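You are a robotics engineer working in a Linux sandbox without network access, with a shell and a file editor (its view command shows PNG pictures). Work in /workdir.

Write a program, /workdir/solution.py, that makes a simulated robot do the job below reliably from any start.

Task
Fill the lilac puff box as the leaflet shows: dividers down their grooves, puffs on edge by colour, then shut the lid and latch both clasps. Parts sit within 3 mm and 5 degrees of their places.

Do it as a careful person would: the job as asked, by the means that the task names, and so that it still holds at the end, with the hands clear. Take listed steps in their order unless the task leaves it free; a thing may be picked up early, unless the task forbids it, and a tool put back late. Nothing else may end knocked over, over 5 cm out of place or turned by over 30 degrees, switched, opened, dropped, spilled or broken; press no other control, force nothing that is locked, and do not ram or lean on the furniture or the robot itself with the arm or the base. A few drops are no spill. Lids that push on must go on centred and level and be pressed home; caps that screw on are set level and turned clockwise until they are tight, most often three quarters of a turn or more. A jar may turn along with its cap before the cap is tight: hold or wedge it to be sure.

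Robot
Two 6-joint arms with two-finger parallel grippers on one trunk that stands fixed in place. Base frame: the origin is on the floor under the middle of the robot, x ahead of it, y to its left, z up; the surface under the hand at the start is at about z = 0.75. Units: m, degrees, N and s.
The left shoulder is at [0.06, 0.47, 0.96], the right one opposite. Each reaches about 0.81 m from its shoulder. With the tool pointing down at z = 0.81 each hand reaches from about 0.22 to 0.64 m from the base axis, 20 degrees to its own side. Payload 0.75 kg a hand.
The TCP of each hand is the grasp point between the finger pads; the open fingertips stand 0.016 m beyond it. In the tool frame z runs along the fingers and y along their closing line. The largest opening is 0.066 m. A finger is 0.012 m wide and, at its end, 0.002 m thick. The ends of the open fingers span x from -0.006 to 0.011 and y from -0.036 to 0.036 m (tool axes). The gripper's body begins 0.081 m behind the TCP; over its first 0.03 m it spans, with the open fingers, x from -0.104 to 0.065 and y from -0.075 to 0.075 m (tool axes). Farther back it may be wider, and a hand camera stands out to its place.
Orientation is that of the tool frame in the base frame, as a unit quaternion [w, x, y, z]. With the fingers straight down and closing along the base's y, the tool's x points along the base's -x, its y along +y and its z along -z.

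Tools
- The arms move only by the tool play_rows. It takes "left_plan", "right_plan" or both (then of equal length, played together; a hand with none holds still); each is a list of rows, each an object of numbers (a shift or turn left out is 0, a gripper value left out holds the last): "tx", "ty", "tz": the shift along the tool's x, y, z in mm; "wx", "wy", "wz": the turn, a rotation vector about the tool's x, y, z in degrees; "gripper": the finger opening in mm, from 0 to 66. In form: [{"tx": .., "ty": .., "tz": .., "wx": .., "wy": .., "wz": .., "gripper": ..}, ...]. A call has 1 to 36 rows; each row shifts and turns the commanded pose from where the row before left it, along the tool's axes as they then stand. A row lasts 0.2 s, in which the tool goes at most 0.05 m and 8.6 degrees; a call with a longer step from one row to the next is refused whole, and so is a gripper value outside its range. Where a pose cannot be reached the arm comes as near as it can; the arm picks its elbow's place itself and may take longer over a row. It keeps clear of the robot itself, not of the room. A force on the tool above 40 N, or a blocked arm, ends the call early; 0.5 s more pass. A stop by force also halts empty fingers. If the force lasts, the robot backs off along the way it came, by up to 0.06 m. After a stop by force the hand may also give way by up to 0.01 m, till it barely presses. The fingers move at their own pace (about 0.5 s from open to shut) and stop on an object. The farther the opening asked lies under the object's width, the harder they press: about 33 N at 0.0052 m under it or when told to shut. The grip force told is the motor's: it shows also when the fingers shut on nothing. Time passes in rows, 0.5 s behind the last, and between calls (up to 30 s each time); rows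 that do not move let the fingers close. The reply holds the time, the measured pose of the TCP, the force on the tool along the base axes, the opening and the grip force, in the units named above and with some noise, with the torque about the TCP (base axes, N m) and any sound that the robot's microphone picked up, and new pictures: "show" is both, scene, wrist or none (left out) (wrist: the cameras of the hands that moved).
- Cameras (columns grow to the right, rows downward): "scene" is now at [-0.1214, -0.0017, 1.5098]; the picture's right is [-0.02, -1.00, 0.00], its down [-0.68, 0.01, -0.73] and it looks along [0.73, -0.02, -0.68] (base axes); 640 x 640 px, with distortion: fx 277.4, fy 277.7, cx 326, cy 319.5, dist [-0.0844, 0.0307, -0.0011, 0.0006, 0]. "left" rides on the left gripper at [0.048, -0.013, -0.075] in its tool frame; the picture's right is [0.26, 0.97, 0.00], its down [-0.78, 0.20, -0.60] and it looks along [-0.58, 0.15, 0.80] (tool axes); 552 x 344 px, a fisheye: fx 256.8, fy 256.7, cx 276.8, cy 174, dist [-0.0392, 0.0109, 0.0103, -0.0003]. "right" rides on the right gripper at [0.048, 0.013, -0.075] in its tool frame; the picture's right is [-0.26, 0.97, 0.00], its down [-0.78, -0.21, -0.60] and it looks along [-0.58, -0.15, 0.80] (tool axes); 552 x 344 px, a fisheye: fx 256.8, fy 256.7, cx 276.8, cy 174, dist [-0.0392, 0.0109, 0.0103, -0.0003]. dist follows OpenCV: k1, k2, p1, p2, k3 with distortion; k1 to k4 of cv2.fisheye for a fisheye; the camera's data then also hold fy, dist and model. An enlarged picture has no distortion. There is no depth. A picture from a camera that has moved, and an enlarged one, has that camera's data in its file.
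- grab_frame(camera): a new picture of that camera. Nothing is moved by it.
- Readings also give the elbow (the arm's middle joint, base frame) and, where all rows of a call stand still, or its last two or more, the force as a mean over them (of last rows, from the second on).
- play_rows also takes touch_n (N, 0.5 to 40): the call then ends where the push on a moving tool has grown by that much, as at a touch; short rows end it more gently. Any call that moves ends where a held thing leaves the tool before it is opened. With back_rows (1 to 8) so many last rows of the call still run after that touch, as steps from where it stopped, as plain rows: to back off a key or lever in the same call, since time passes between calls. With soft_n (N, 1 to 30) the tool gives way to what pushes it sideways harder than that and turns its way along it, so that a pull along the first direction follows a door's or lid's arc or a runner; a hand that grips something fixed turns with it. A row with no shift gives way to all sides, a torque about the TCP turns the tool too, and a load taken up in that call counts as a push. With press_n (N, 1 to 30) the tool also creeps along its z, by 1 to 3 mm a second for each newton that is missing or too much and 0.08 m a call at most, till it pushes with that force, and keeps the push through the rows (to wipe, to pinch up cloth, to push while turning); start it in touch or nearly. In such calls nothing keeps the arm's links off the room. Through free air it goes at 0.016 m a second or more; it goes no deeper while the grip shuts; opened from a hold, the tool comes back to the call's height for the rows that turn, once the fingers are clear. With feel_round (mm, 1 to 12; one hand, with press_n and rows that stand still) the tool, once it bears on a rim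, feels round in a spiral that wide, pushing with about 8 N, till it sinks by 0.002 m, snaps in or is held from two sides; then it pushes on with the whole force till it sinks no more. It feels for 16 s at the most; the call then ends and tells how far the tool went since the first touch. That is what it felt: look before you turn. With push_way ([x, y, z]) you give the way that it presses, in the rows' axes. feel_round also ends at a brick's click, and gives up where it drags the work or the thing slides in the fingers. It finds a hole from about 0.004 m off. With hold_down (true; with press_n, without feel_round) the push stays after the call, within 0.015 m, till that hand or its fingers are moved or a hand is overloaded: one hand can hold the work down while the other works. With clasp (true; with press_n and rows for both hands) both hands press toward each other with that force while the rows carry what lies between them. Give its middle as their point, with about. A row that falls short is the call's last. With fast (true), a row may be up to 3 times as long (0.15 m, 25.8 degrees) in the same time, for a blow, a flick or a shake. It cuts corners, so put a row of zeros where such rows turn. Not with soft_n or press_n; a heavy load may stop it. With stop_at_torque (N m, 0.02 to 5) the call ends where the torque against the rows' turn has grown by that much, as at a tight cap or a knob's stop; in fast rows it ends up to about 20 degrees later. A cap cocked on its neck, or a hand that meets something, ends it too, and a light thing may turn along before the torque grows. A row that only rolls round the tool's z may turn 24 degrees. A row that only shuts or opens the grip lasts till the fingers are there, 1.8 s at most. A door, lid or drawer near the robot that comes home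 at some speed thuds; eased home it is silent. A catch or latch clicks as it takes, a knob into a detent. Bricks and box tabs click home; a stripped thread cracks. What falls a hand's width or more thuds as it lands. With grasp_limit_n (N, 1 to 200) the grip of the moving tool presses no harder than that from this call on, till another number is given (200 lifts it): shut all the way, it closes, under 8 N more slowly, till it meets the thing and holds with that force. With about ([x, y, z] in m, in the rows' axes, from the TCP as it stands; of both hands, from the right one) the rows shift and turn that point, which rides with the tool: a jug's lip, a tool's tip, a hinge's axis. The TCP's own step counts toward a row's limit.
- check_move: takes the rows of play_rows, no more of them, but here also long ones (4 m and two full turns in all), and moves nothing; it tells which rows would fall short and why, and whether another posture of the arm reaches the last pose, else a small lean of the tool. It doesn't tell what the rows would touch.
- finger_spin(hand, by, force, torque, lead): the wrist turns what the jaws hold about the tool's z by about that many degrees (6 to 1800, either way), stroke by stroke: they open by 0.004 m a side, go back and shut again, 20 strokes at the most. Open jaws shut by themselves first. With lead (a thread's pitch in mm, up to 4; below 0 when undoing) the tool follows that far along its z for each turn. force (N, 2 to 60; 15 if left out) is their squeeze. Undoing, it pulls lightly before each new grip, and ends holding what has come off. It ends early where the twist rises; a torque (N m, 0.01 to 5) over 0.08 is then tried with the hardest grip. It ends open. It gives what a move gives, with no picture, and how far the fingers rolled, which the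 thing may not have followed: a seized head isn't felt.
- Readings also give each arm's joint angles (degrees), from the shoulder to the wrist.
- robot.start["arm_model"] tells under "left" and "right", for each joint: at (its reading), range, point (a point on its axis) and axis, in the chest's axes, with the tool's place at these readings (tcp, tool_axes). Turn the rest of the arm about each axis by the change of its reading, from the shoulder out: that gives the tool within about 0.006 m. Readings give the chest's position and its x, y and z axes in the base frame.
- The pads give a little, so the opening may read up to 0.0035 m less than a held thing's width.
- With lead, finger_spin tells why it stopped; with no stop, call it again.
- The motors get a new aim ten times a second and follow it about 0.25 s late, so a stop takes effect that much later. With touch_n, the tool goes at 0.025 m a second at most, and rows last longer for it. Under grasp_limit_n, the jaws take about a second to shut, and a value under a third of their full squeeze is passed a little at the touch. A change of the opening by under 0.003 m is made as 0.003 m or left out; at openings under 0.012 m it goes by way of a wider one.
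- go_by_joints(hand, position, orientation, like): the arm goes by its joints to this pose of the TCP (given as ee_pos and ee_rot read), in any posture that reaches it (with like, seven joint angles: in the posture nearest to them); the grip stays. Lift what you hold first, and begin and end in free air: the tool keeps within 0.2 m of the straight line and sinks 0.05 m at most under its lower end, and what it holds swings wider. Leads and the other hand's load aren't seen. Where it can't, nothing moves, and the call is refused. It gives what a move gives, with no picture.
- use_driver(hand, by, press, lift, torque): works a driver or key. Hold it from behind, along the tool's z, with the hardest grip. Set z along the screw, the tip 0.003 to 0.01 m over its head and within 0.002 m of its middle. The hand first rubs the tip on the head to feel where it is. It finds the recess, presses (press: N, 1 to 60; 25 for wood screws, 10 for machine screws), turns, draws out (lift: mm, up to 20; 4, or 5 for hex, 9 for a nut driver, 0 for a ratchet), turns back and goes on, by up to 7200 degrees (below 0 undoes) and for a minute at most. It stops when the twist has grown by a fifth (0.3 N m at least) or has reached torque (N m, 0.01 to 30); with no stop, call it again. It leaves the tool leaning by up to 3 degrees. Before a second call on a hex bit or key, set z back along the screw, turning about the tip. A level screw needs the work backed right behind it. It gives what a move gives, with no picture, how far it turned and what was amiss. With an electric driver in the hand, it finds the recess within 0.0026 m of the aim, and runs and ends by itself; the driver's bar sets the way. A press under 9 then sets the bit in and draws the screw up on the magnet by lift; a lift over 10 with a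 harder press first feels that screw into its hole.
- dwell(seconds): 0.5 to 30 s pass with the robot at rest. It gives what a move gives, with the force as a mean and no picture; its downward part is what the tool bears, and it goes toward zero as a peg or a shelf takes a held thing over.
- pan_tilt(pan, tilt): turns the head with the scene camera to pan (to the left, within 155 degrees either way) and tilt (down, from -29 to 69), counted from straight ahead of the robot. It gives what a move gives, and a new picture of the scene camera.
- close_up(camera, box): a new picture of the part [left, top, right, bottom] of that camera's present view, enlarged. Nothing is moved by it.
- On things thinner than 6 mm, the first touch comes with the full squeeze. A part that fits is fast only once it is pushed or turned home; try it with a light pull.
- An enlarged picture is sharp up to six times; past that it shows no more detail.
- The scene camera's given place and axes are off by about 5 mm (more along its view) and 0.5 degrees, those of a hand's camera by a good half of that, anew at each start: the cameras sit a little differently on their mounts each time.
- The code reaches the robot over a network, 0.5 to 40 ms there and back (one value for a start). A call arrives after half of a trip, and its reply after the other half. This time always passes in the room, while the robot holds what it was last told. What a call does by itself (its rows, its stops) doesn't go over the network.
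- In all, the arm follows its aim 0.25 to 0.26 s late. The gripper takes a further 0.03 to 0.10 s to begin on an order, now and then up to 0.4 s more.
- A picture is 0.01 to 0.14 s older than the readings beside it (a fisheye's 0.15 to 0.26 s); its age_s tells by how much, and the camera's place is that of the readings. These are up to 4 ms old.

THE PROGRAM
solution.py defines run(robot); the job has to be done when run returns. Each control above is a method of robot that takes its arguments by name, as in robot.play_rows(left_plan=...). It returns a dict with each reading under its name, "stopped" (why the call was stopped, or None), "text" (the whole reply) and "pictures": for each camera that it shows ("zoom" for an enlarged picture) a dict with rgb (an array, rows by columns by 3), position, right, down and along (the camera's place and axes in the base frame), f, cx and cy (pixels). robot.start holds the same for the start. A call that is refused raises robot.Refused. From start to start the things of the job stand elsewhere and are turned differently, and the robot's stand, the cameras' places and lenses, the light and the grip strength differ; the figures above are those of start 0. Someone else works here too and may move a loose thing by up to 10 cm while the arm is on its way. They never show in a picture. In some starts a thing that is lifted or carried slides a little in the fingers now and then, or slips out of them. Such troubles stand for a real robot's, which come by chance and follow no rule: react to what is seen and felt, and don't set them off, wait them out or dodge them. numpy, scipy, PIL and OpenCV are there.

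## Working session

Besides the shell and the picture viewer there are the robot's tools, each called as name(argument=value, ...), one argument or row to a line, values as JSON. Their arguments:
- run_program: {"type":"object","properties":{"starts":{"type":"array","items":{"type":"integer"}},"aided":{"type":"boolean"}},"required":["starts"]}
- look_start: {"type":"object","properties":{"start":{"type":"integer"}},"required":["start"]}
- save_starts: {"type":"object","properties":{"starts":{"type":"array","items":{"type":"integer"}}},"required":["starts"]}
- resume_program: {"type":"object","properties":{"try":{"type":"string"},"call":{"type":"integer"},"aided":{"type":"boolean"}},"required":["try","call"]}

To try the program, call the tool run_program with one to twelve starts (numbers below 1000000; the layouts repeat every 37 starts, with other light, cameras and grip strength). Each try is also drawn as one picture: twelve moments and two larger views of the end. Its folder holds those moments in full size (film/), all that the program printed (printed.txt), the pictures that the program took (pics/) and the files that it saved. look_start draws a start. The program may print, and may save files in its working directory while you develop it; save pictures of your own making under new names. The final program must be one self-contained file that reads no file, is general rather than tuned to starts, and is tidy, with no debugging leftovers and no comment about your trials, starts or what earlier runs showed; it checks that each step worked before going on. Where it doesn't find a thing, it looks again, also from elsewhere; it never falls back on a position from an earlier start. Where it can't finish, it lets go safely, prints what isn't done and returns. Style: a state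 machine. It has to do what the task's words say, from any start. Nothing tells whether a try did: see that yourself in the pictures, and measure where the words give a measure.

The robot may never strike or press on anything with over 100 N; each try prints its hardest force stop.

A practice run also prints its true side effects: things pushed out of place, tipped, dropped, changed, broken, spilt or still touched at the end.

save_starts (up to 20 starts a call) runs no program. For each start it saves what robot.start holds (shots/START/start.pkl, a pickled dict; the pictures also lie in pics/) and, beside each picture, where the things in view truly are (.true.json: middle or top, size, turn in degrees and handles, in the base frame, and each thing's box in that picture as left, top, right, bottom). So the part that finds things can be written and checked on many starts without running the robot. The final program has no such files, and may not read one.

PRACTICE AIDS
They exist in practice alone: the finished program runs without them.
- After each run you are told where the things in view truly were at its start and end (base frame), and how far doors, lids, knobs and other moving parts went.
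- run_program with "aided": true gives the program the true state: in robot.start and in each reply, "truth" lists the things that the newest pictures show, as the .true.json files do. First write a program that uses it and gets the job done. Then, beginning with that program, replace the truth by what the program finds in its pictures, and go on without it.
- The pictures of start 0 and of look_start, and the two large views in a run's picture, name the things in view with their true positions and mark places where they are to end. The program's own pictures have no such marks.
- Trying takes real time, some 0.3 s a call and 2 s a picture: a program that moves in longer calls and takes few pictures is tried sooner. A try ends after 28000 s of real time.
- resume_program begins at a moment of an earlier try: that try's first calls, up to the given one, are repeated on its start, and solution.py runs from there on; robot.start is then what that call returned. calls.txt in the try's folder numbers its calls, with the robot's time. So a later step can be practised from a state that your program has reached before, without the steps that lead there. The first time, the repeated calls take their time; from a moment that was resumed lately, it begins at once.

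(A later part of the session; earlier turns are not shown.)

run_program(
  starts=[0,1,3,5,9,10,13,14,18,25,26,27],
  aided=true,
)

```text
start 0: the program ran to its end; ended at 857 s after 606 calls; force stops 0; side effects: none; picture: runs/027_start0/film.png
truly, at the start (base frame, m): lilac puff box middle [0.388, 0.049, 0.779], turned -95.0 degrees; divider middle [0.305, 0.407, 0.785], turned -95.0 degrees; divider middle [0.302, 0.369, 0.785], turned -95.0 degrees; divider middle [0.299, 0.331, 0.785], turned -95.0 degrees; divider middle [0.295, 0.293, 0.785], turned -95.0 degrees; divider middle [0.292, 0.255, 0.785], turned -95.0 degrees; brown cushion puff middle [0.38, -0.189, 0.785], turned 18.0 degrees; brown cushion puff middle [0.504, -0.313, 0.785], turned 18.0 degrees; purple cushion puff middle [0.336, -0.312, 0.785], turned 18.0 degrees; purple cushion puff middle [0.473, -0.214, 0.785], turned 18.0 degrees; pink cushion puff middle [0.428, -0.338, 0.785], turned 18.0 degrees; pink cushion puff middle [0.304, -0.213, 0.785], turned 18.0 degrees; yellow cushion puff middle [0.396, -0.238, 0.785], turned 18.0 degrees; yellow cushion puff middle [0.488, -0.264, 0.785], turned 18.0 degrees; green cushion puff middle [0.32, -0.263, 0.785], turned 18.0 degrees; green cushion puff middle [0.412, -0.288, 0.785], turned 18.0 degrees
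truly, at the end (base frame, m): lilac puff box middle [0.384, 0.051, 0.779], turned -96.0 degrees; divider middle [0.395, 0.138, 0.781], turned -96.0 degrees; divider middle [0.392, 0.094, 0.781], turned -96.0 degrees; divider middle [0.386, 0.051, 0.781], turned -96.0 degrees; divider middle [0.383, 0.007, 0.781], turned -96.0 degrees; divider middle [0.378, -0.036, 0.781], turned -96.0 degrees; brown cushion puff middle [0.4, 0.168, 0.78], turned -6.0 degrees; brown cushion puff middle [0.398, 0.152, 0.78], turned -6.0 degrees; purple cushion puff middle [0.396, 0.124, 0.78], turned -6.0 degrees; purple cushion puff middle [0.396, 0.107, 0.78], turned -6.0 degrees; pink cushion puff middle [0.389, 0.064, 0.78], turned -6.0 degrees; pink cushion puff middle [0.392, 0.08, 0.78], turned -6.0 degrees; yellow cushion puff middle [0.386, 0.038, 0.78], turned 174.0 degrees; yellow cushion puff middle [0.385, 0.022, 0.781], turned 174.0 degrees; green cushion puff middle [0.382, -0.007, 0.78], turned 174.0 degrees; green cushion puff middle [0.379, -0.024, 0.78], turned 175.0 degrees
Trouble: the right arm cannot reach [ 0.33 -0.37  0.81]
Trouble: the right arm cannot reach [ 0.33 -0.37  0.81]
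Trouble: no blue puff shows in its slot
Trouble: the right arm cannot reach [ 0.33 -0.37  0.81]
Trouble: the right arm cannot reach [ 0.33 -0.37  0.81]
Trouble: the right arm cannot reach [ 0.25 -0.18  0.91]
Trouble: the right arm cannot reach [ 0.33 -0.37  0.81]
Trouble: the right arm cannot reach [ 0.33 -0.37  0.81]
Trouble: the right arm cannot reach [ 0.33 -0.37  0.81]
Trouble: the right arm cannot reach [ 0.33 -0.37  0.81]
dividers {0, 1, 2, 3, 4} puffs 10 lid 180.0 latched set()
Done score: n 15 worst P3 3.8 P4 2.8 P2 2.4 yaw 1

start 1: the program ran to its end; ended at 1126 s after 758 calls; force stops 1, the hardest at 46 N; side effects: none; picture: runs/027_start1/film.png
truly, at the start (base frame, m): lilac puff box middle [0.455, 0.049, 0.779], turned -87.0 degrees; divider middle [0.386, 0.462, 0.785], turned -63.0 degrees; divider middle [0.403, 0.428, 0.785], turned -63.0 degrees; divider middle [0.42, 0.394, 0.785], turned -63.0 degrees; divider middle [0.437, 0.361, 0.785], turned -63.0 degrees; divider middle [0.455, 0.327, 0.785], turned -63.0 degrees; brown cushion puff middle [0.408, -0.179, 0.785], turned 5.0 degrees; brown cushion puff middle [0.501, -0.327, 0.785], turned 5.0 degrees; purple cushion puff middle [0.337, -0.289, 0.785], turned 5.0 degrees; purple cushion puff middle [0.492, -0.224, 0.785], turned 5.0 degrees; pink cushion puff middle [0.421, -0.334, 0.785], turned 5.0 degrees; pink cushion puff middle [0.328, -0.186, 0.785], turned 5.0 degrees; yellow cushion puff middle [0.412, -0.231, 0.785], turned 5.0 degrees; yellow cushion puff middle [0.496, -0.276, 0.785], turned 5.0 degrees; green cushion puff middle [0.333, -0.237, 0.785], turned 5.0 degrees; green cushion puff middle [0.417, -0.282, 0.785], turned 5.0 degrees
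truly, at the end (base frame, m): lilac puff box middle [0.469, 0.03, 0.779], turned -92.0 degrees; divider middle [0.474, 0.117, 0.781], turned -92.0 degrees; divider middle [0.473, 0.074, 0.781], turned -92.0 degrees; divider middle [0.471, 0.029, 0.781], turned -92.0 degrees; divider middle [0.47, -0.014, 0.781], turned -92.0 degrees; divider middle [0.468, -0.058, 0.781], turned -92.0 degrees; brown cushion puff middle [0.477, 0.147, 0.781], turned -3.0 degrees; brown cushion puff middle [0.477, 0.131, 0.781], turned -4.0 degrees; purple cushion puff middle [0.477, 0.104, 0.781], turned -3.0 degrees; purple cushion puff middle [0.475, 0.086, 0.781], turned -3.0 degrees; pink cushion puff middle [0.473, 0.041, 0.781], turned -3.0 degrees; pink cushion puff middle [0.473, 0.061, 0.781], turned -4.0 degrees; yellow cushion puff middle [0.472, 0.016, 0.781], turned -3.0 degrees; yellow cushion puff middle [0.471, -0.002, 0.781], turned -3.0 degrees; green cushion puff middle [0.471, -0.028, 0.781], turned 178.0 degrees; green cushion puff middle [0.47, -0.045, 0.781], turned 177.0 degrees
Trouble: the box is not where it was
Trouble: the left arm was stopped: stopped in row 1 (left hand): the force on the tool passed its limit at 46 N (the readings are from after the stop); the commanded pose is now the measured one
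dividers {0, 1, 2, 3, 4} puffs 12 lid 0 latched {0, 1}
Done score: n 15 worst P2 3.3 P1 2.3 P5 2.2 yaw 2

start 3: the program ran to its end; ended at 944 s after 636 calls; force stops 0; side effects: none; picture: runs/027_start3/film.png
truly, at the start (base frame, m): lilac puff box middle [0.416, 0.036, 0.779], turned -102.0 degrees; divider middle [0.476, 0.408, 0.785], turned -83.0 degrees; divider middle [0.481, 0.37, 0.785], turned -83.0 degrees; divider middle [0.485, 0.332, 0.785], turned -83.0 degrees; divider middle [0.49, 0.295, 0.785], turned -83.0 degrees; divider middle [0.495, 0.257, 0.785], turned -83.0 degrees; brown cushion puff middle [0.417, -0.184, 0.785], turned -15.0 degrees; brown cushion puff middle [0.455, -0.356, 0.785], turned -15.0 degrees; purple cushion puff middle [0.313, -0.265, 0.785], turned -15.0 degrees; purple cushion puff middle [0.481, -0.255, 0.785], turned -15.0 degrees; pink cushion puff middle [0.378, -0.335, 0.785], turned -15.0 degrees; pink cushion puff middle [0.34, -0.164, 0.785], turned -15.0 degrees; yellow cushion puff middle [0.404, -0.235, 0.785], turned -15.0 degrees; yellow cushion puff middle [0.468, -0.305, 0.785], turned -15.0 degrees; green cushion puff middle [0.327, -0.214, 0.785], turned -15.0 degrees; green cushion puff middle [0.391, -0.285, 0.785], turned -15.0 degrees
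truly, at the end (base frame, m): lilac puff box middle [0.428, 0.025, 0.779], turned -106.0 degrees; divider middle [0.454, 0.108, 0.781], turned -106.0 degrees; divider middle [0.442, 0.066, 0.781], turned -106.0 degrees; divider middle [0.43, 0.024, 0.781], turned -106.0 degrees; divider middle [0.417, -0.018, 0.781], turned -106.0 degrees; divider middle [0.405, -0.06, 0.781], turned -106.0 degrees; brown cushion puff middle [0.463, 0.138, 0.781], turned -16.0 degrees; brown cushion puff middle [0.458, 0.122, 0.781], turned -16.0 degrees; purple cushion puff middle [0.451, 0.095, 0.781], turned -16.0 degrees; purple cushion puff middle [0.448, 0.079, 0.781], turned -17.0 degrees; pink cushion puff middle [0.435, 0.036, 0.781], turned -16.0 degrees; pink cushion puff middle [0.44, 0.052, 0.781], turned -16.0 degrees; yellow cushion puff middle [0.426, 0.011, 0.781], turned -16.0 degrees; yellow cushion puff middle [0.421, -0.006, 0.781], turned 165.0 degrees; green cushion puff middle [0.414, -0.031, 0.781], turned 164.0 degrees; green cushion puff middle [0.41, -0.048, 0.781], turned 164.0 degrees
Trouble: the box is not where it was
dividers {0, 1, 2, 3, 4} puffs 12 lid 0 latched {0, 1}
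Done score: n 15 worst P4 2.3 P3 2.3 P5 1.8 yaw 1

start 5: the program ran to its end; ended at 897 s after 535 calls; force stops 0; side effects: pb pink puff0 is still touched; picture: runs/027_start5/film.png
truly, at the start (base frame, m): lilac puff box middle [0.463, 0.121, 0.779], turned -76.0 degrees; divider middle [0.437, 0.494, 0.785], turned -71.0 degrees; divider middle [0.45, 0.458, 0.785], turned -71.0 degrees; divider middle [0.462, 0.423, 0.785], turned -71.0 degrees; divider middle [0.475, 0.387, 0.785], turned -71.0 degrees; divider middle [0.488, 0.351, 0.785], turned -71.0 degrees; brown cushion puff middle [0.385, -0.106, 0.785], turned 13.0 degrees; brown cushion puff middle [0.498, -0.24, 0.785], turned 13.0 degrees; purple cushion puff middle [0.331, -0.225, 0.785], turned 13.0 degrees; purple cushion puff middle [0.475, -0.138, 0.785], turned 13.0 degrees; pink cushion puff middle [0.42, -0.258, 0.785], turned 13.0 degrees; pink cushion puff middle [0.307, -0.124, 0.785], turned 13.0 degrees; yellow cushion puff middle [0.397, -0.157, 0.785], turned 13.0 degrees; yellow cushion puff middle [0.486, -0.189, 0.785], turned 13.0 degrees; green cushion puff middle [0.319, -0.175, 0.785], turned 13.0 degrees; green cushion puff middle [0.409, -0.207, 0.785], turned 13.0 degrees
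truly, at the end (base frame, m): lilac puff box middle [0.452, 0.122, 0.779], turned -77.0 degrees; divider middle [0.436, 0.208, 0.781], turned -77.0 degrees; divider middle [0.445, 0.164, 0.781], turned -77.0 degrees; divider middle [0.455, 0.122, 0.781], turned -77.0 degrees; divider middle [0.465, 0.08, 0.781], turned -77.0 degrees; divider middle [0.475, 0.037, 0.781], turned -77.0 degrees; brown cushion puff middle [0.43, 0.239, 0.78], turned 13.0 degrees; brown cushion puff middle [0.433, 0.22, 0.78], turned 12.0 degrees; purple cushion puff middle [0.44, 0.195, 0.78], turned 13.0 degrees; purple cushion puff middle [0.443, 0.179, 0.78], turned 13.0 degrees; pink cushion puff middle [0.299, -0.409, 0.969], turned 164.0 degrees; pink cushion puff middle [0.449, 0.154, 0.781], turned 13.0 degrees; yellow cushion puff middle [0.397, -0.156, 0.785], turned 13.0 degrees; yellow cushion puff middle [0.486, -0.189, 0.785], turned 13.0 degrees; green cushion puff middle [0.319, -0.175, 0.785], turned 13.0 degrees; green cushion puff middle [0.409, -0.207, 0.785], turned 13.0 degrees
Trouble: the offered puff does not show
Trouble: the offered puff does not show
Trouble: the offered puff does not show
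Trouble: the offered puff does not show
Trouble: the offered puff does not show
Trouble: the offered puff does not show
Trouble: the offered puff does not show
Trouble: the offered puff does not show
Trouble: the offered puff does not show
Trouble: the offered puff does not show
dividers {0, 1, 2, 3, 4} puffs 5 lid 180.0 latched set()
Done score: n 15 worst P5 595.7 P7 282.2 P9 271.5 yaw 29

start 9: the program ran to its end; ended at 149 s after 102 calls; force stops 0; side effects: pb divider4 is still touched; picture: runs/027_start9/film.png
truly, at the start (base frame, m): lilac puff box middle [0.45, -0.009, 0.779], turned -71.0 degrees; divider middle [0.53, 0.383, 0.785], turned -118.0 degrees; divider middle [0.512, 0.349, 0.785], turned -118.0 degrees; divider middle [0.495, 0.316, 0.785], turned -118.0 degrees; divider middle [0.477, 0.282, 0.785], turned -118.0 degrees; divider middle [0.459, 0.248, 0.785], turned -118.0 degrees; brown cushion puff middle [0.436, -0.238, 0.785], turned 7.0 degrees; brown cushion puff middle [0.534, -0.384, 0.785], turned 7.0 degrees; purple cushion puff middle [0.369, -0.351, 0.785], turned 7.0 degrees; purple cushion puff middle [0.522, -0.28, 0.785], turned 7.0 degrees; pink cushion puff middle [0.455, -0.393, 0.785], turned 7.0 degrees; pink cushion puff middle [0.357, -0.248, 0.785], turned 7.0 degrees; yellow cushion puff middle [0.442, -0.29, 0.785], turned 7.0 degrees; yellow cushion puff middle [0.528, -0.332, 0.785], turned 7.0 degrees; green cushion puff middle [0.363, -0.3, 0.785], turned 7.0 degrees; green cushion puff middle [0.449, -0.342, 0.785], turned 7.0 degrees
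truly, at the end (base frame, m): lilac puff box middle [0.45, -0.009, 0.779], turned -70.0 degrees; divider middle [0.53, 0.383, 0.785], turned -118.0 degrees; divider middle [0.513, 0.349, 0.785], turned -118.0 degrees; divider middle [0.495, 0.316, 0.785], turned -118.0 degrees; divider middle [0.477, 0.282, 0.785], turned -118.0 degrees; divider middle [0.285, -0.402, 0.991], turned -89.0 degrees; brown cushion puff middle [0.436, -0.238, 0.785], turned 7.0 degrees; brown cushion puff middle [0.534, -0.384, 0.785], turned 7.0 degrees; purple cushion puff middle [0.369, -0.351, 0.785], turned 7.0 degrees; purple cushion puff middle [0.522, -0.28, 0.785], turned 7.0 degrees; pink cushion puff middle [0.455, -0.393, 0.785], turned 7.0 degrees; pink cushion puff middle [0.357, -0.248, 0.785], turned 7.0 degrees; yellow cushion puff middle [0.442, -0.29, 0.785], turned 7.0 degrees; yellow cushion puff middle [0.528, -0.332, 0.785], turned 7.0 degrees; green cushion puff middle [0.363, -0.3, 0.785], turned 7.0 degrees; green cushion puff middle [0.449, -0.342, 0.785], turned 7.0 degrees
Trouble: divider 4 has failed 5 times
dividers set() puffs 0 lid 180.0 latched set()
Done score: n 15 worst P1 485.1 D4 424.2 P3 401.8 yaw 42

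start 10: the simulator could not run this start; take another

start 13: the program ran to its end; ended at 949 s after 614 calls; force stops 0; side effects: none; picture: runs/027_start13/film.png
truly, at the start (base frame, m): lilac puff box middle [0.269, 0.054, 0.779], turned -80.0 degrees; divider middle [0.378, 0.47, 0.785], turned -91.0 degrees; divider middle [0.377, 0.432, 0.785], turned -91.0 degrees; divider middle [0.376, 0.394, 0.785], turned -91.0 degrees; divider middle [0.376, 0.356, 0.785], turned -91.0 degrees; divider middle [0.375, 0.318, 0.785], turned -91.0 degrees; brown cushion puff middle [0.368, -0.144, 0.785], turned -4.0 degrees; brown cushion puff middle [0.437, -0.306, 0.785], turned -4.0 degrees; purple cushion puff middle [0.281, -0.243, 0.785], turned -4.0 degrees; purple cushion puff middle [0.444, -0.202, 0.785], turned -4.0 degrees; pink cushion puff middle [0.357, -0.3, 0.785], turned -4.0 degrees; pink cushion puff middle [0.288, -0.139, 0.785], turned -4.0 degrees; yellow cushion puff middle [0.364, -0.196, 0.785], turned -4.0 degrees; yellow cushion puff middle [0.44, -0.254, 0.785], turned -4.0 degrees; green cushion puff middle [0.284, -0.191, 0.785], turned -4.0 degrees; green cushion puff middle [0.36, -0.248, 0.785], turned -4.0 degrees
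truly, at the end (base frame, m): lilac puff box middle [0.276, 0.054, 0.779], turned -78.0 degrees; divider middle [0.26, 0.139, 0.781], turned -78.0 degrees; divider middle [0.269, 0.097, 0.781], turned -78.0 degrees; divider middle [0.279, 0.054, 0.781], turned -78.0 degrees; divider middle [0.286, 0.012, 0.781], turned -78.0 degrees; divider middle [0.296, -0.032, 0.781], turned -78.0 degrees; brown cushion puff middle [0.255, 0.17, 0.781], turned 12.0 degrees; brown cushion puff middle [0.257, 0.154, 0.781], turned 12.0 degrees; purple cushion puff middle [0.264, 0.127, 0.781], turned 12.0 degrees; purple cushion puff middle [0.268, 0.11, 0.781], turned -168.0 degrees; pink cushion puff middle [0.277, 0.068, 0.781], turned -168.0 degrees; pink cushion puff middle [0.273, 0.084, 0.781], turned -169.0 degrees; yellow cushion puff middle [0.281, 0.042, 0.78], turned -168.0 degrees; yellow cushion puff middle [0.286, 0.023, 0.781], turned -169.0 degrees; green cushion puff middle [0.292, -0.002, 0.78], turned -168.0 degrees; green cushion puff middle [0.296, -0.018, 0.78], turned -168.0 degrees
Trouble: the left arm cannot reach [0.36 0.25 0.81]
Trouble: the left arm cannot reach [0.36 0.24 0.79]
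Trouble: the left arm cannot reach [0.36 0.24 0.79]
Trouble: the left arm cannot reach [0.36 0.24 0.79]
Trouble: the left arm cannot reach [0.36 0.24 0.79]
Trouble: the left arm cannot reach [0.36 0.24 0.79]
Trouble: the left arm cannot reach [0.36 0.24 0.79]
Trouble: the left arm cannot reach [0.36 0.24 0.79]
Trouble: the left arm cannot reach [0.36 0.24 0.79]
Trouble: the left arm cannot reach [0.36 0.24 0.79]
dividers {0, 1, 2, 3, 4} puffs 12 lid 180.0 latched set()
Done score: n 15 worst P9 3.2 P8 2.5 P5 2.0 yaw 1

start 14: the program ran to its end; ended at 286 s after 130 calls; force stops 1, the hardest at 40 N; side effects: none; picture: runs/027_start14/film.png
truly, at the start (base frame, m): lilac puff box middle [0.491, 0.094, 0.779], turned -77.0 degrees; divider middle [0.484, 0.466, 0.785], turned -64.0 degrees; divider middle [0.501, 0.432, 0.785], turned -64.0 degrees; divider middle [0.518, 0.398, 0.785], turned -64.0 degrees; divider middle [0.535, 0.364, 0.785], turned -64.0 degrees; divider middle [0.551, 0.33, 0.785], turned -64.0 degrees; brown cushion puff middle [0.425, -0.115, 0.785], turned 4.0 degrees; brown cushion puff middle [0.516, -0.265, 0.785], turned 4.0 degrees; purple cushion puff middle [0.353, -0.224, 0.785], turned 4.0 degrees; purple cushion puff middle [0.509, -0.161, 0.785], turned 4.0 degrees; pink cushion puff middle [0.436, -0.271, 0.785], turned 4.0 degrees; pink cushion puff middle [0.345, -0.121, 0.785], turned 4.0 degrees; yellow cushion puff middle [0.429, -0.167, 0.785], turned 4.0 degrees; yellow cushion puff middle [0.512, -0.213, 0.785], turned 4.0 degrees; green cushion puff middle [0.349, -0.172, 0.785], turned 4.0 degrees; green cushion puff middle [0.432, -0.219, 0.785], turned 4.0 degrees
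truly, at the end (base frame, m): lilac puff box middle [0.499, 0.087, 0.779], turned -78.0 degrees; divider middle [0.484, 0.466, 0.785], turned -64.0 degrees; divider middle [0.501, 0.432, 0.785], turned -64.0 degrees; divider middle [0.518, 0.398, 0.785], turned -64.0 degrees; divider middle [0.535, 0.364, 0.785], turned -64.0 degrees; divider middle [0.551, 0.33, 0.785], turned -64.0 degrees; brown cushion puff middle [0.425, -0.115, 0.785], turned 4.0 degrees; brown cushion puff middle [0.516, -0.265, 0.785], turned 4.0 degrees; purple cushion puff middle [0.353, -0.224, 0.785], turned 4.0 degrees; purple cushion puff middle [0.509, -0.161, 0.785], turned 4.0 degrees; pink cushion puff middle [0.436, -0.271, 0.785], turned 4.0 degrees; pink cushion puff middle [0.345, -0.121, 0.785], turned 4.0 degrees; yellow cushion puff middle [0.429, -0.167, 0.785], turned 4.0 degrees; yellow cushion puff middle [0.512, -0.213, 0.785], turned 4.0 degrees; green cushion puff middle [0.349, -0.172, 0.785], turned 4.0 degrees; green cushion puff middle [0.432, -0.219, 0.785], turned 4.0 degrees
Trouble: the rack is not where it was
Trouble: the rack is not where it was
Trouble: the rack is not where it was
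Trouble: the rack is not where it was
Trouble: the rack is not where it was
Trouble: the rack is not where it was
Trouble: the rack is not where it was
Trouble: the left arm was stopped: stopped in row 7 (left hand): the force on the tool passed its limit at 40 N (the readings are from after the stop); the commanded pose is now the measured one
Trouble: the rack is not where it was
Trouble: the rack is not where it was
dividers set() puffs 0 lid 180.0 latched set()
Done score: n 15 worst P1 452.9 P3 392.1 P5 376.7 yaw 14

start 18: the program ran to its end; ended at 150 s after 104 calls; force stops 0; side effects: pb divider4 is still touched; picture: runs/027_start18/film.png
truly, at the start (base frame, m): lilac puff box middle [0.318, 0.045, 0.779], turned -64.0 degrees; divider middle [0.359, 0.423, 0.785], turned -68.0 degrees; divider middle [0.373, 0.388, 0.785], turned -68.0 degrees; divider middle [0.388, 0.353, 0.785], turned -68.0 degrees; divider middle [0.402, 0.318, 0.785], turned -68.0 degrees; divider middle [0.416, 0.282, 0.785], turned -68.0 degrees; brown cushion puff middle [0.368, -0.183, 0.785], turned -15.0 degrees; brown cushion puff middle [0.405, -0.355, 0.785], turned -15.0 degrees; purple cushion puff middle [0.264, -0.263, 0.785], turned -15.0 degrees; purple cushion puff middle [0.432, -0.254, 0.785], turned -15.0 degrees; pink cushion puff middle [0.328, -0.334, 0.785], turned -15.0 degrees; pink cushion puff middle [0.291, -0.162, 0.785], turned -15.0 degrees; yellow cushion puff middle [0.355, -0.233, 0.785], turned -15.0 degrees; yellow cushion puff middle [0.418, -0.304, 0.785], turned -15.0 degrees; green cushion puff middle [0.277, -0.213, 0.785], turned -15.0 degrees; green cushion puff middle [0.341, -0.284, 0.785], turned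 -15.0 degrees
truly, at the end (base frame, m): lilac puff box middle [0.318, 0.043, 0.779], turned -64.0 degrees; divider middle [0.359, 0.424, 0.785], turned -68.0 degrees; divider middle [0.373, 0.388, 0.785], turned -68.0 degrees; divider middle [0.388, 0.353, 0.785], turned -68.0 degrees; divider middle [0.402, 0.318, 0.785], turned -68.0 degrees; divider middle [0.277, -0.391, 0.981], turned -90.0 degrees; brown cushion puff middle [0.368, -0.183, 0.785], turned -15.0 degrees; brown cushion puff middle [0.405, -0.355, 0.785], turned -15.0 degrees; purple cushion puff middle [0.264, -0.263, 0.785], turned -15.0 degrees; purple cushion puff middle [0.432, -0.254, 0.785], turned -15.0 degrees; pink cushion puff middle [0.328, -0.334, 0.785], turned -15.0 degrees; pink cushion puff middle [0.291, -0.162, 0.785], turned -15.0 degrees; yellow cushion puff middle [0.355, -0.233, 0.785], turned -15.0 degrees; yellow cushion puff middle [0.418, -0.304, 0.785], turned -15.0 degrees; green cushion puff middle [0.277, -0.213, 0.785], turned -15.0 degrees; green cushion puff middle [0.341, -0.284, 0.785], turned -15.0 degrees
Trouble: divider 4 has failed 5 times
dividers set() puffs 0 lid 180.0 latched set()
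Done score: n 15 worst P1 506.8 D4 416.5 P5 390.3 yaw 41

start 25: the program ran to its end; ended at 164 s after 63 calls; force stops 0; side effects: none; picture: runs/027_start25/film.png
truly, at the start (base frame, m): lilac puff box middle [0.518, 0.149, 0.779], turned -84.0 degrees; divider middle [0.556, 0.535, 0.785], turned -115.0 degrees; divider middle [0.54, 0.501, 0.785], turned -115.0 degrees; divider middle [0.524, 0.467, 0.785], turned -115.0 degrees; divider middle [0.508, 0.432, 0.785], turned -115.0 degrees; divider middle [0.492, 0.398, 0.785], turned -115.0 degrees; brown cushion puff middle [0.476, -0.066, 0.785], turned -5.0 degrees; brown cushion puff middle [0.541, -0.229, 0.785], turned -5.0 degrees; purple cushion puff middle [0.386, -0.162, 0.785], turned -5.0 degrees; purple cushion puff middle [0.551, -0.125, 0.785], turned -5.0 degrees; pink cushion puff middle [0.461, -0.221, 0.785], turned -5.0 degrees; pink cushion puff middle [0.396, -0.058, 0.785], turned -5.0 degrees; yellow cushion puff middle [0.471, -0.117, 0.785], turned -5.0 degrees; yellow cushion puff middle [0.546, -0.177, 0.785], turned -5.0 degrees; green cushion puff middle [0.391, -0.11, 0.785], turned -5.0 degrees; green cushion puff middle [0.466, -0.169, 0.785], turned -5.0 degrees
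truly, at the end (base frame, m): lilac puff box middle [0.518, 0.149, 0.779], turned -84.0 degrees; divider middle [0.556, 0.535, 0.785], turned -115.0 degrees; divider middle [0.54, 0.501, 0.785], turned -115.0 degrees; divider middle [0.524, 0.467, 0.785], turned -115.0 degrees; divider middle [0.508, 0.432, 0.785], turned -115.0 degrees; divider middle [0.492, 0.398, 0.785], turned -115.0 degrees; brown cushion puff middle [0.476, -0.066, 0.785], turned -5.0 degrees; brown cushion puff middle [0.541, -0.229, 0.785], turned -5.0 degrees; purple cushion puff middle [0.386, -0.162, 0.785], turned -5.0 degrees; purple cushion puff middle [0.551, -0.125, 0.785], turned -5.0 degrees; pink cushion puff middle [0.461, -0.221, 0.785], turned -5.0 degrees; pink cushion puff middle [0.396, -0.058, 0.785], turned -5.0 degrees; yellow cushion puff middle [0.471, -0.117, 0.785], turned -5.0 degrees; yellow cushion puff middle [0.546, -0.177, 0.785], turned -5.0 degrees; green cushion puff middle [0.391, -0.11, 0.785], turned -5.0 degrees; green cushion puff middle [0.466, -0.169, 0.785], turned -5.0 degrees
Trouble: the rack does not show from above
Trouble: the rack does not show from above
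Trouble: the rack does not show from above
Trouble: the rack does not show from above
Trouble: the rack does not show from above
Trouble: the rack does not show from above
Trouble: the rack does not show from above
Trouble: the rack does not show from above
Trouble: the rack does not show from above
Trouble: the rack does not show from above
dividers set() puffs 0 lid 180.0 latched set()
Done score: n 15 worst P1 479.9 P3 390.0 P5 387.8 yaw 31

start 26: the program ran to its end; ended at 612 s after 415 calls; force stops 0; side effects: none; picture: runs/027_start26/film.png
truly, at the start (base frame, m): lilac puff box middle [0.352, -0.03, 0.779], turned -76.0 degrees; divider middle [0.432, 0.37, 0.785], turned -88.0 degrees; divider middle [0.433, 0.332, 0.785], turned -88.0 degrees; divider middle [0.434, 0.294, 0.785], turned -88.0 degrees; divider middle [0.435, 0.256, 0.785], turned -88.0 degrees; divider middle [0.436, 0.218, 0.785], turned -88.0 degrees; brown cushion puff middle [0.353, -0.267, 0.785], turned 21.0 degrees; brown cushion puff middle [0.483, -0.385, 0.785], turned 21.0 degrees; purple cushion puff middle [0.315, -0.393, 0.785], turned 21.0 degrees; purple cushion puff middle [0.446, -0.287, 0.785], turned 21.0 degrees; pink cushion puff middle [0.408, -0.413, 0.785], turned 21.0 degrees; pink cushion puff middle [0.278, -0.295, 0.785], turned 21.0 degrees; yellow cushion puff middle [0.371, -0.316, 0.785], turned 21.0 degrees; yellow cushion puff middle [0.465, -0.336, 0.785], turned 21.0 degrees; green cushion puff middle [0.297, -0.344, 0.785], turned 21.0 degrees; green cushion puff middle [0.39, -0.364, 0.785], turned 21.0 degrees
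truly, at the end (base frame, m): lilac puff box middle [0.353, -0.026, 0.779], turned -77.0 degrees; divider middle [0.336, 0.06, 0.781], turned -77.0 degrees; divider middle [0.346, 0.017, 0.781], turned -77.0 degrees; divider middle [0.365, -0.068, 0.781], turned -78.0 degrees; divider middle [0.355, -0.026, 0.781], turned -78.0 degrees; divider middle [0.375, -0.11, 0.781], turned -77.0 degrees; brown cushion puff middle [0.33, 0.09, 0.78], turned 13.0 degrees; brown cushion puff middle [0.334, 0.074, 0.78], turned -167.0 degrees; purple cushion puff middle [0.311, -0.371, 0.778], turned -82.0 degrees; purple cushion puff middle [0.447, -0.285, 0.785], turned 20.0 degrees; pink cushion puff middle [0.407, -0.41, 0.785], turned 20.0 degrees; pink cushion puff middle [0.279, -0.292, 0.785], turned 20.0 degrees; yellow cushion puff middle [0.372, -0.313, 0.785], turned 20.0 degrees; yellow cushion puff middle [0.465, -0.334, 0.785], turned 20.0 degrees; green cushion puff middle [0.296, -0.337, 0.785], turned -42.0 degrees; green cushion puff middle [0.39, -0.362, 0.785], turned 20.0 degrees
Trouble: the fingers shut on no puff in the tray
Trouble: the tray does not show from above
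Trouble: the fingers shut on no puff in the tray
Trouble: the tray does not show from above
Trouble: the tray is not where it was
Trouble: the tray is not where it was
Trouble: no purple puff shows in its slot
Trouble: no purple puff shows in its slot
Trouble: no purple puff shows in its slot
Trouble: no purple puff shows in its slot
dividers {0, 1, 2, 3, 4} puffs 2 lid 180.0 latched set()
Done score: n 15 worst P3 402.6 P5 401.2 P3 332.2 yaw 35

start 27: the program ran to its end; ended at 244 s after 167 calls; force stops 0; side effects: pb divider3 is still touched; picture: runs/027_start27/film.png
truly, at the start (base frame, m): lilac puff box middle [0.479, 0.048, 0.779], turned -67.0 degrees; divider middle [0.508, 0.426, 0.785], turned -96.0 degrees; divider middle [0.503, 0.388, 0.785], turned -96.0 degrees; divider middle [0.499, 0.351, 0.785], turned -96.0 degrees; divider middle [0.495, 0.313, 0.785], turned -96.0 degrees; divider middle [0.491, 0.275, 0.785], turned -96.0 degrees; brown cushion puff middle [0.461, -0.193, 0.785], turned -9.0 degrees; brown cushion puff middle [0.515, -0.359, 0.785], turned -9.0 degrees; purple cushion puff middle [0.365, -0.283, 0.785], turned -9.0 degrees; purple cushion puff middle [0.532, -0.257, 0.785], turned -9.0 degrees; pink cushion puff middle [0.436, -0.347, 0.785], turned -9.0 degrees; pink cushion puff middle [0.382, -0.18, 0.785], turned -9.0 degrees; yellow cushion puff middle [0.453, -0.244, 0.785], turned -9.0 degrees; yellow cushion puff middle [0.523, -0.308, 0.785], turned -9.0 degrees; green cushion puff middle [0.374, -0.232, 0.785], turned -9.0 degrees; green cushion puff middle [0.444, -0.296, 0.785], turned -9.0 degrees
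truly, at the end (base frame, m): lilac puff box middle [0.484, 0.048, 0.779], turned -67.0 degrees; divider middle [0.507, 0.426, 0.785], turned -97.0 degrees; divider middle [0.503, 0.388, 0.785], turned -97.0 degrees; divider middle [0.498, 0.351, 0.785], turned -97.0 degrees; divider middle [0.292, -0.398, 0.986], turned -89.0 degrees; divider middle [0.52, -0.032, 0.781], turned -67.0 degrees; brown cushion puff middle [0.461, -0.193, 0.785], turned -9.0 degrees; brown cushion puff middle [0.515, -0.359, 0.785], turned -9.0 degrees; purple cushion puff middle [0.365, -0.283, 0.785], turned -9.0 degrees; purple cushion puff middle [0.532, -0.257, 0.785], turned -9.0 degrees; pink cushion puff middle [0.436, -0.347, 0.785], turned -9.0 degrees; pink cushion puff middle [0.382, -0.18, 0.785], turned -9.0 degrees; yellow cushion puff middle [0.453, -0.244, 0.785], turned -9.0 degrees; yellow cushion puff middle [0.523, -0.308, 0.785], turned -9.0 degrees; green cushion puff middle [0.374, -0.232, 0.785], turned -9.0 degrees; green cushion puff middle [0.444, -0.296, 0.785], turned -9.0 degrees
Trouble: divider 3 has failed 5 times
dividers {4} puffs 0 lid 180.0 latched set()
Done score: n 15 worst P1 505.8 D4 477.8 P5 410.7 yaw 32
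```

```bash
cd /workdir; cut -c1-200 runs/027_start9/out.txt | sed -n 1,62p
```

```text
<any output was lost: the command ran, but nothing it printed to stdout or stderr could be saved (most likely the disk is full: No space left on device)>
```

```bash
df -h /workdir /tmp 2>&1; du -sh /workdir/* 2>/dev/null | sort -h | tail -8; du -sh /tmp/* 2>/dev/null | sort -h | tail -5
```

```text
<any output was lost: the command ran, but nothing it printed to stdout or stderr could be saved (most likely the disk is full: No space left on device)>
```

View /workdir/runs/027_start25

```text
20M	/workdir/runs/027_start25
4.0K	/workdir/runs/027_start25/calls.txt
92K	/workdir/runs/027_start25/d000.jpg
92K	/workdir/runs/027_start25/d001.jpg
96K	/workdir/runs/027_start25/d002.jpg
96K	/workdir/runs/027_start25/d003.jpg
92K	/workdir/runs/027_start25/d004.jpg
96K	/workdir/runs/027_start25/d005.jpg
96K	/workdir/runs/027_start25/d006.jpg
96K	/workdir/runs/027_start25/d007.jpg
92K	/workdir/runs/027_start25/d008.jpg
92K	/workdir/runs/027_start25/d009.jpg
1.8M	/workdir/runs/027_start25/film
828K	/workdir/runs/027_start25/film.png
156K	/workdir/runs/027_start25/film/00_0s.png
140K	/workdir/runs/027_start25/film/01_19s.png
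148K	/workdir/runs/027_start25/film/02_26s.png
148K	/workdir/runs/027_start25/film/03_41s.png
148K	/workdir/runs/027_start25/film/04_57s.png
144K	/workdir/runs/027_start25/film/05_72s.png
144K	/workdir/runs/027_start25/film/06_87s.png
140K	/workdir/runs/027_start25/film/07_97s.png
140K	/workdir/runs/027_start25/film/08_113s.png
148K	/workdir/runs/027_start25/film/09_135s.png
148K	/workdir/runs/027_start25/film/10_151s.png
148K	/workdir/runs/027_start25/film/11_164s.png
1.1M	/workdir/runs/027_start25/log.pkl
8.0K	/workdir/runs/027_start25/out.txt
14M	/workdir/runs/027_start25/pics
4.0K	/workdir/runs/027_start25/pics/000_left.json
252K	/workdir/runs/027_start25/pics/000_left.png
4.0K	/workdir/runs/027_start25/pics/000_right.json
284K	/workdir/runs/027_start25/pics/000_right.png
4.0K	/workdir/runs/027_start25/pics/000_scene.json
448K	/workdir/runs/027_start25/pics/000_scene.png
4.0K	/workdir/runs/027_start25/pics/004_scene.json
432K	/workdir/runs/027_start25/pics/004_scene.png
4.0K	/workdir/runs/027_start25/pics/005_zoom.json
436K	/workdir/runs/027_start25/pics/005_zoom.png
4.0K	/workdir/runs/027_start25/pics/009_zoom.json
372K	/workdir/runs/027_start25/pics/009_zoom.png
4.0K	/workdir/runs/027_start25/pics/012_scene.json
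432K	/workdir/runs/027_start25/pics/012_scene.png
4.0K	/workdir/runs/027_start25/pics/013_zoom.json
436K	/workdir/runs/027_start25/pics/013_zoom.png
4.0K	/workdir/runs/027_start25/pics/017_zoom.json
372K	/workdir/runs/027_start25/pics/017_zoom.png
4.0K	/workdir/runs/027_start25/pics/020_scene.json
432K	/workdir/runs/027_start25/pics/020_scene.png
4.0K	/workdir/runs/027_start25/pics/021_zoom.json
436K	/workdir/runs/027_start25/pics/021_zoom.png
4.0K	/workdir/runs/027_start25/pics/025_zoom.json
372K	/workdir/runs/027_start25/pics/025_zoom.png
4.0K	/workdir/runs/027_start25/pics/028_scene.json
432K	/workdir/runs/027_start25/pics/028_scene.png
4.0K	/workdir/runs/027_start25/pics/029_zoom.json
436K	/workdir/runs/027_start25/pics/029_zoom.png
4.0K	/workdir/runs/027_start25/pics/033_zoom.json
372K	/workdir/runs/027_start25/pics/033_zoom.png
4.0K	/workdir/runs/027_start25/pics/036_scene.json
432K	/workdir/runs/027_start25/pics/036_scene.png
4.0K	/workdir/runs/027_start25/pics/037_zoom.json
436K	/workdir/runs/027_start25/pics/037_zoom.png
4.0K	/workdir/runs/027_start25/pics/041_zoom.json
372K	/workdir/runs/027_start25/pics/041_zoom.png
4.0K	/workdir/runs/027_start25/pics/044_scene.json
432K	/workdir/runs/027_start25/pics/044_scene.png
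4.0K	/workdir/runs/027_start25/pics/045_zoom.json
436K	/workdir/runs/027_start25/pics/045_zoom.png
4.0K	/workdir/runs/027_start25/pics/049_zoom.json
372K	/workdir/runs/027_start25/pics/049_zoom.png
4.0K	/workdir/runs/027_start25/pics/052_scene.json
432K	/workdir/runs/027_start25/pics/052_scene.png
4.0K	/workdir/runs/027_start25/pics/053_zoom.json
436K	/workdir/runs/027_start25/pics/053_zoom.png
4.0K	/workdir/runs/027_start25/pics/057_zoom.json
372K	/workdir/runs/027_start25/pics/057_zoom.png
4.0K	/workdir/runs/027_start25/pics/059_scene.json
432K	/workdir/runs/027_start25/pics/059_scene.png
4.0K	/workdir/runs/027_start25/pics/060_zoom.json
436K	/workdir/runs/027_start25/pics/060_zoom.png
4.0K	/workdir/runs/027_start25/pics/064_zoom.json
368K	/workdir/runs/027_start25/pics/064_zoom.png
4.0K	/workdir/runs/027_start25/pics/066_scene.json
432K	/workdir/runs/027_start25/pics/066_scene.png
4.0K	/workdir/runs/027_start25/pics/067_zoom.json
436K	/workdir/runs/027_start25/pics/067_zoom.png
4.0K	/workdir/runs/027_start25/pics/071_zoom.json
376K	/workdir/runs/027_start25/pics/071_zoom.png
4.0K	/workdir/runs/027_start25/pics/073_scene.json
432K	/workdir/runs/027_start25/pics/073_scene.png
4.0K	/workdir/runs/027_start25/pics/074_zoom.json
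436K	/workdir/runs/027_start25/pics/074_zoom.png
4.0K	/workdir/runs/027_start25/pics/078_zoom.json
376K	/workdir/runs/027_start25/pics/078_zoom.png
4.0K	/workdir/runs/027_start25/pics/080_scene.json
428K	/workdir/runs/027_start25/pics/080_scene.png
4.0K	/workdir/runs/027_start25/printed.txt
108K	/workdir/runs/027_start25/s000.jpg
108K	/workdir/runs/027_start25/s001.jpg
108K	/workdir/runs/027_start25/s002.jpg
108K	/workdir/runs/027_start25/s003.jpg
108K	/workdir/runs/027_start25/s004.jpg
108K	/workdir/runs/027_start25/s005.jpg
108K	/workdir/runs/027_start25/s006.jpg
108K	/workdir/runs/027_start25/s007.jpg
108K	/workdir/runs/027_start25/s008.jpg
108K	/workdir/runs/027_start25/s009.jpg
76K	/workdir/runs/027_start25/solution.py
68K	/workdir/runs/027_start25/states.txt
```

```bash
(df -h /workdir /tmp /dev/shm; df -i /workdir /tmp; du -sh /workdir/* | sort -h | tail -6; du -sh /workdir/runs/* | sort -h | tail -30; du -sh /tmp/* | sort -h | tail -4) > /dev/shm/disk.txt 2>&1
```

```text
<any output was lost: the command ran, but nothing it printed to stdout or stderr could be saved (most likely the disk is full: No space left on device)>
```

View /dev/shm/disk.txt

```text
     1	Filesystem      Size  Used Avail Use% Mounted on
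     2	/dev/vda        252G   82G     0 100% /
     3	/dev/vda        252G   82G     0 100% /
     4	tmpfs           3.9G     0  3.9G   0% /dev/shm
     5	Filesystem       Inodes IUsed    IFree IUse% Mounted on
     6	/dev/vda       16777216 35589 16741627    1% /
     7	/dev/vda       16777216 35589 16741627    1% /
     8	160K	/workdir/src
     9	172K	/workdir/__pycache__
    10	1.1M	/workdir/start0
    11	7.5M	/workdir/v
    12	122M	/workdir/shots
    13	80G	/workdir/runs
    14	9.4M	/workdir/runs/004_start0
    15	12M	/workdir/runs/005_start0
    16	20M	/workdir/runs/027_start25
    17	24M	/workdir/runs/017_start0
    18	26M	/workdir/runs/027_start18
    19	26M	/workdir/runs/027_start9
    20	29M	/workdir/runs/018_start0
    21	32M	/workdir/runs/020_start0
    22	39M	/workdir/runs/027_start14
    23	40M	/workdir/runs/027_start27
    24	41M	/workdir/runs/022_start0
    25	43M	/workdir/runs/023_start0
    26	47M	/workdir/runs/009_start0
    27	47M	/workdir/runs/019_start0
    28	55M	/workdir/runs/021_start0
    29	62M	/workdir/runs/014_start0
    30	64M	/workdir/runs/024_start2
    31	75M	/workdir/runs/027_start26
    32	76M	/workdir/runs/027_start5
    33	101M	/workdir/runs/024_start6
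    34	103M	/workdir/runs/027_start1
    35	105M	/workdir/runs/027_start0
    36	106M	/workdir/runs/010_start0
    37	106M	/workdir/runs/016_start0
    38	122M	/workdir/runs/027_start3
    39	123M	/workdir/runs/026_start6
    40	123M	/workdir/runs/027_start13
    41	131M	/workdir/runs/026_start2
    42	162M	/workdir/runs/015_start0
    43	78G	/workdir/runs/027_start10
    44	du: cannot read directory '/tmp/bash_tool_b37ebc1c-f04e-4af3-acbc-a69c41de0d33': Permission denied
    45	du: cannot read directory '/tmp/line_io_timeout_responses/own': Permission denied
    46	4.0K	/tmp/bash_jobs.1000
    47	4.0K	/tmp/bash_tool_b37ebc1c-f04e-4af3-acbc-a69c41de0d33
    48	8.0K	/tmp/line_io_timeout_responses
    49	
```

View /workdir/runs/027_start10/out.txt

```text
     1	STATE begin call 0 t 0 goal None
     2	STATE survey call 0 t 0 goal None
     3	  survey box [471.   -8.8 750. ] [ 0.   0.  -8.7]
     4	  survey rack [418.6 281.3 750. ] [ 0.   0.  -6.3]
     5	  survey tray [ 394.4 -349.6  750. ] [ 0.   0.  10.4]
[more lines follow; this file is too large to count them all (1,746,586,219 bytes)]
```

```bash
cd /workdir/runs/027_start10; (ls -laS | head -8; echo; tail -c 600 out.txt; echo; tail -n 3 calls.txt; ps -eo pid,user,etime,pcpu,cmd | grep -i python | head) > /dev/shm/disk.txt 2>&1
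```

```text
<any output was lost: the command ran, but nothing it printed to stdout or stderr could be saved (most likely the disk is full: No space left on device)>
```

View /dev/shm/disk.txt

```text
     1	total 81303712
     2	-rw-r--r--  1 agent agent 80425447424 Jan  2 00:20 states.txt
     3	-rw-r--r--  1 agent agent  1746586219 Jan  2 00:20 out.txt
     4	-rw-r--r--  1 agent agent  1063120896 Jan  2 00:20 printed.txt
     5	-rw-r--r--  1 agent agent      132527 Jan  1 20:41 d035.jpg
     6	-rw-r--r--  1 agent agent      129745 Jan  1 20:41 d036.jpg
     7	-rw-r--r--  1 agent agent      129736 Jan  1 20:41 d039.jpg
     8	-rw-r--r--  1 agent agent      129556 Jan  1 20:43 d060.jpg
     9	
    10	ing handling of the above exception, another exception occurred:
    11	
    12	Traceback (most recent call last):
    13	  File "solution.py", line 1662, in run
    14	    else: job.run()
    15	          ~~~~~~~^^
    16	  File "solution.py", line 1073, in run
    17	    state = self.note(trouble)
    18	  File "solution.py", line 1076, in note
    19	    print('Trouble:', trouble)
    20	    ~~~~~^^^^^^^^^^^^^^^^^^^^^
    21	  File "solution.py", line 1561, in print
    22	    if s.startswith(('Trouble','dividers','Not done','Done','EXC')): _print(s)
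    23	                                                                     ~~~~~~^^^
    24	OSError: [Errno 28] No space left on device
    25	
    26	
    27	tail: cannot open 'calls.txt' for reading: No such file or directory
    29	 6559 agent          00:00  0.0 grep -i python
    30	
```

```bash
cd /workdir/runs/027_start10 && truncate -s 600K states.txt && truncate -s 60K out.txt && truncate -s 4K printed.txt && rm /dev/shm/disk.txt; df -h /workdir; grep -n -m3 Trouble out.txt; grep -v "^STATE finish" out.txt | awk '!s[$0]++' | tail -45 | cut -c1-190
```

```text
Filesystem      Size  Used Avail Use% Mounted on
/dev/vda        252G  3.7G   78G   5% /
137:Trouble: the offered puff does not show
146:Trouble: the offered puff does not show
229:Trouble: the fingers shut on no puff in the box
  158 r box ok  s 0.80 n 52 moved [ 0. -0.  0.] [ 0. -0.  0.] tip [  2.9 -74.7  56.3] [ 0.8 -0.   0.1]
  158    held ok s 0.72 n 55 by [ 0.5 -0.4 -1.3] [-0.3 -0.  -0.3] at [  0.3 -74.9  39.5] [-0.1 -0.1 -0.3]
STATE check_puffs call 611 t 914 goal 9
  159 r box ok  s 0.74 n 75 moved [ 0. -0.  0.] [0. 0. 0.] tip [  4.1 -73.7  90.7] [ 1.2  0.1 -0. ]
  159    spot green puff s 0.84 n 65 [ 0.3  1.3 -0.4] [-0.1 -0.   0.6]
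  159    spot green puff s 0.82 n 63 [ 0.5  1.2 -0.2] [-0.6  0.   0. ]
RESULT right 9 [ 0.3 -0.1  8.5] [-0.1 -0.1 -0.3] (9, '[ 0.5  1.2 -0.2] [-0.6  0.   0. ]') (8, '[ 0.3  1.3 -0.4] [-0.1 -0.   0.6]')
STATE fetch_puff call 614 t 918 goal 9
  160 r tray ok  s 0.86 n 91 moved [-0.  0. -0.] [-0.  0.  0.] tip [-85.  -79.3 118.3] [ -0.  -38.5   0.5]
  161 r tray ok  s 0.93 n 98 moved [-0.  0. -0.] [-0. -0. -0.] tip [-96.7 -76.1  71.7] [  0.5 -38.    0.3]
  161    spot blue puff s 0.72 n 55 [-2.7 -0.3  2.9] [ 0.1 -0.   0.4]
Trouble: the right arm cannot reach [ 0.31 -0.44  0.81]
STATE survey call 620 t 927 goal 10
  survey box [477.3  -4.4 750. ] [  0.    0.  -11.5]
  survey rack [418.  281.7 750. ] [ 0.   0.  -6.4]
  survey tray [ 394.5 -349.4  750. ] [ 0.   0.  10.5]
STATE fetch_puff call 624 t 935 goal 10
  162 r tray ok  s 0.90 n 105 moved [ 0. -0.  0.] [ 0. -0. -0.] tip [-92.2 -77.7 117. ] [  0.2 -37.5   0.3]
  163 r tray ok  s 0.92 n 108 moved [-0.  0. -0.] [0. 0. 0.] tip [-91.6 -75.6 113.1] [  0.4 -38.    0.6]
  163    spot blue puff s 0.83 n 64 [-2.1  1.3  2.4] [0.3 0.  0.6]
STATE survey call 629 t 942 goal 10
  survey box [476.8  -4.3 750. ] [  0.    0.  -11.6]
  survey rack [418.  281.8 750. ] [ 0.   0.  -6.4]
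  survey tray [ 394.5 -349.5  750. ] [ 0.   0.  10.5]
STATE fetch_puff call 633 t 947 goal 10
  164 r tray ok  s 0.88 n 100 moved [-0.  0. -0.] [ 0.  0. -0.] tip [-89.6 -78.5 121.6] [ -0.  -38.7  -0.5]
  165 r tray ok  s 0.85 n 91 moved [-0.  0.  0.] [0. 0. 0.] tip [-97.7 -81.1  70.2] [ -0.6 -37.1  -0.6]
  165    spot blue puff s 0.70 n 54 [-1.  -0.4  2.2] [ 0.5 -0.   0.1]
STATE survey call 638 t 954 goal 10
  survey box [477.   -4.4 750. ] [  0.    0.  -11.6]
  survey tray [ 394.3 -349.3  750. ] [ 0.   0.  10.5]
STATE fetch_puff call 642 t 962 goal 10
  166 r tray ok  s 0.87 n 99 moved [ 0.  0. -0.] [-0. -0. -0.] tip [-89.  -77.6 116.8] [  0.4 -38.1   0.1]
  167 r tray ok  s 0.82 n 91 moved [ 0. -0.  0.] [-0. -0.  0.] tip [-96.3 -76.5  70.8] [ -0.1 -37.7  -0.5]
  167    spot blue puff s 0.78 n 59 [-2.1  0.4  2.7] [-0.1 -0.   0.7]
STATE survey call 647 t 970 goal 10
  survey box [476.9  -4.4 750. ] [  0.    0.  -11.4]
STATE fetch_puff call 651 t 974 goal 10
  168 r tray ok  s 0.72 n 63 moved [-0. -0.  0.] [0. 0. 0.] tip [-58.7 -56.3  64. ] [  5.  -55.3  -2.8]
  169 r tray ok  s 0.51 n 31 moved [ 0. -0. -0.] [0. 0. 0.] tip [-19.1 -80.7  91.1] [  2.5 -74.4  -4.6]
  169    spot blue puff s 0.71 n 22 [ 0.6 -0.1  0.1] [-0.7 -0.  -0.1]
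Trouble: the right arm cannot reach [ 0.37 -0.43  0.84]
STATE survey call 657 t 982 goal 10
Trouble: the right arm cannot reach [ 0.38 -0.43  0.87]
Troub
```

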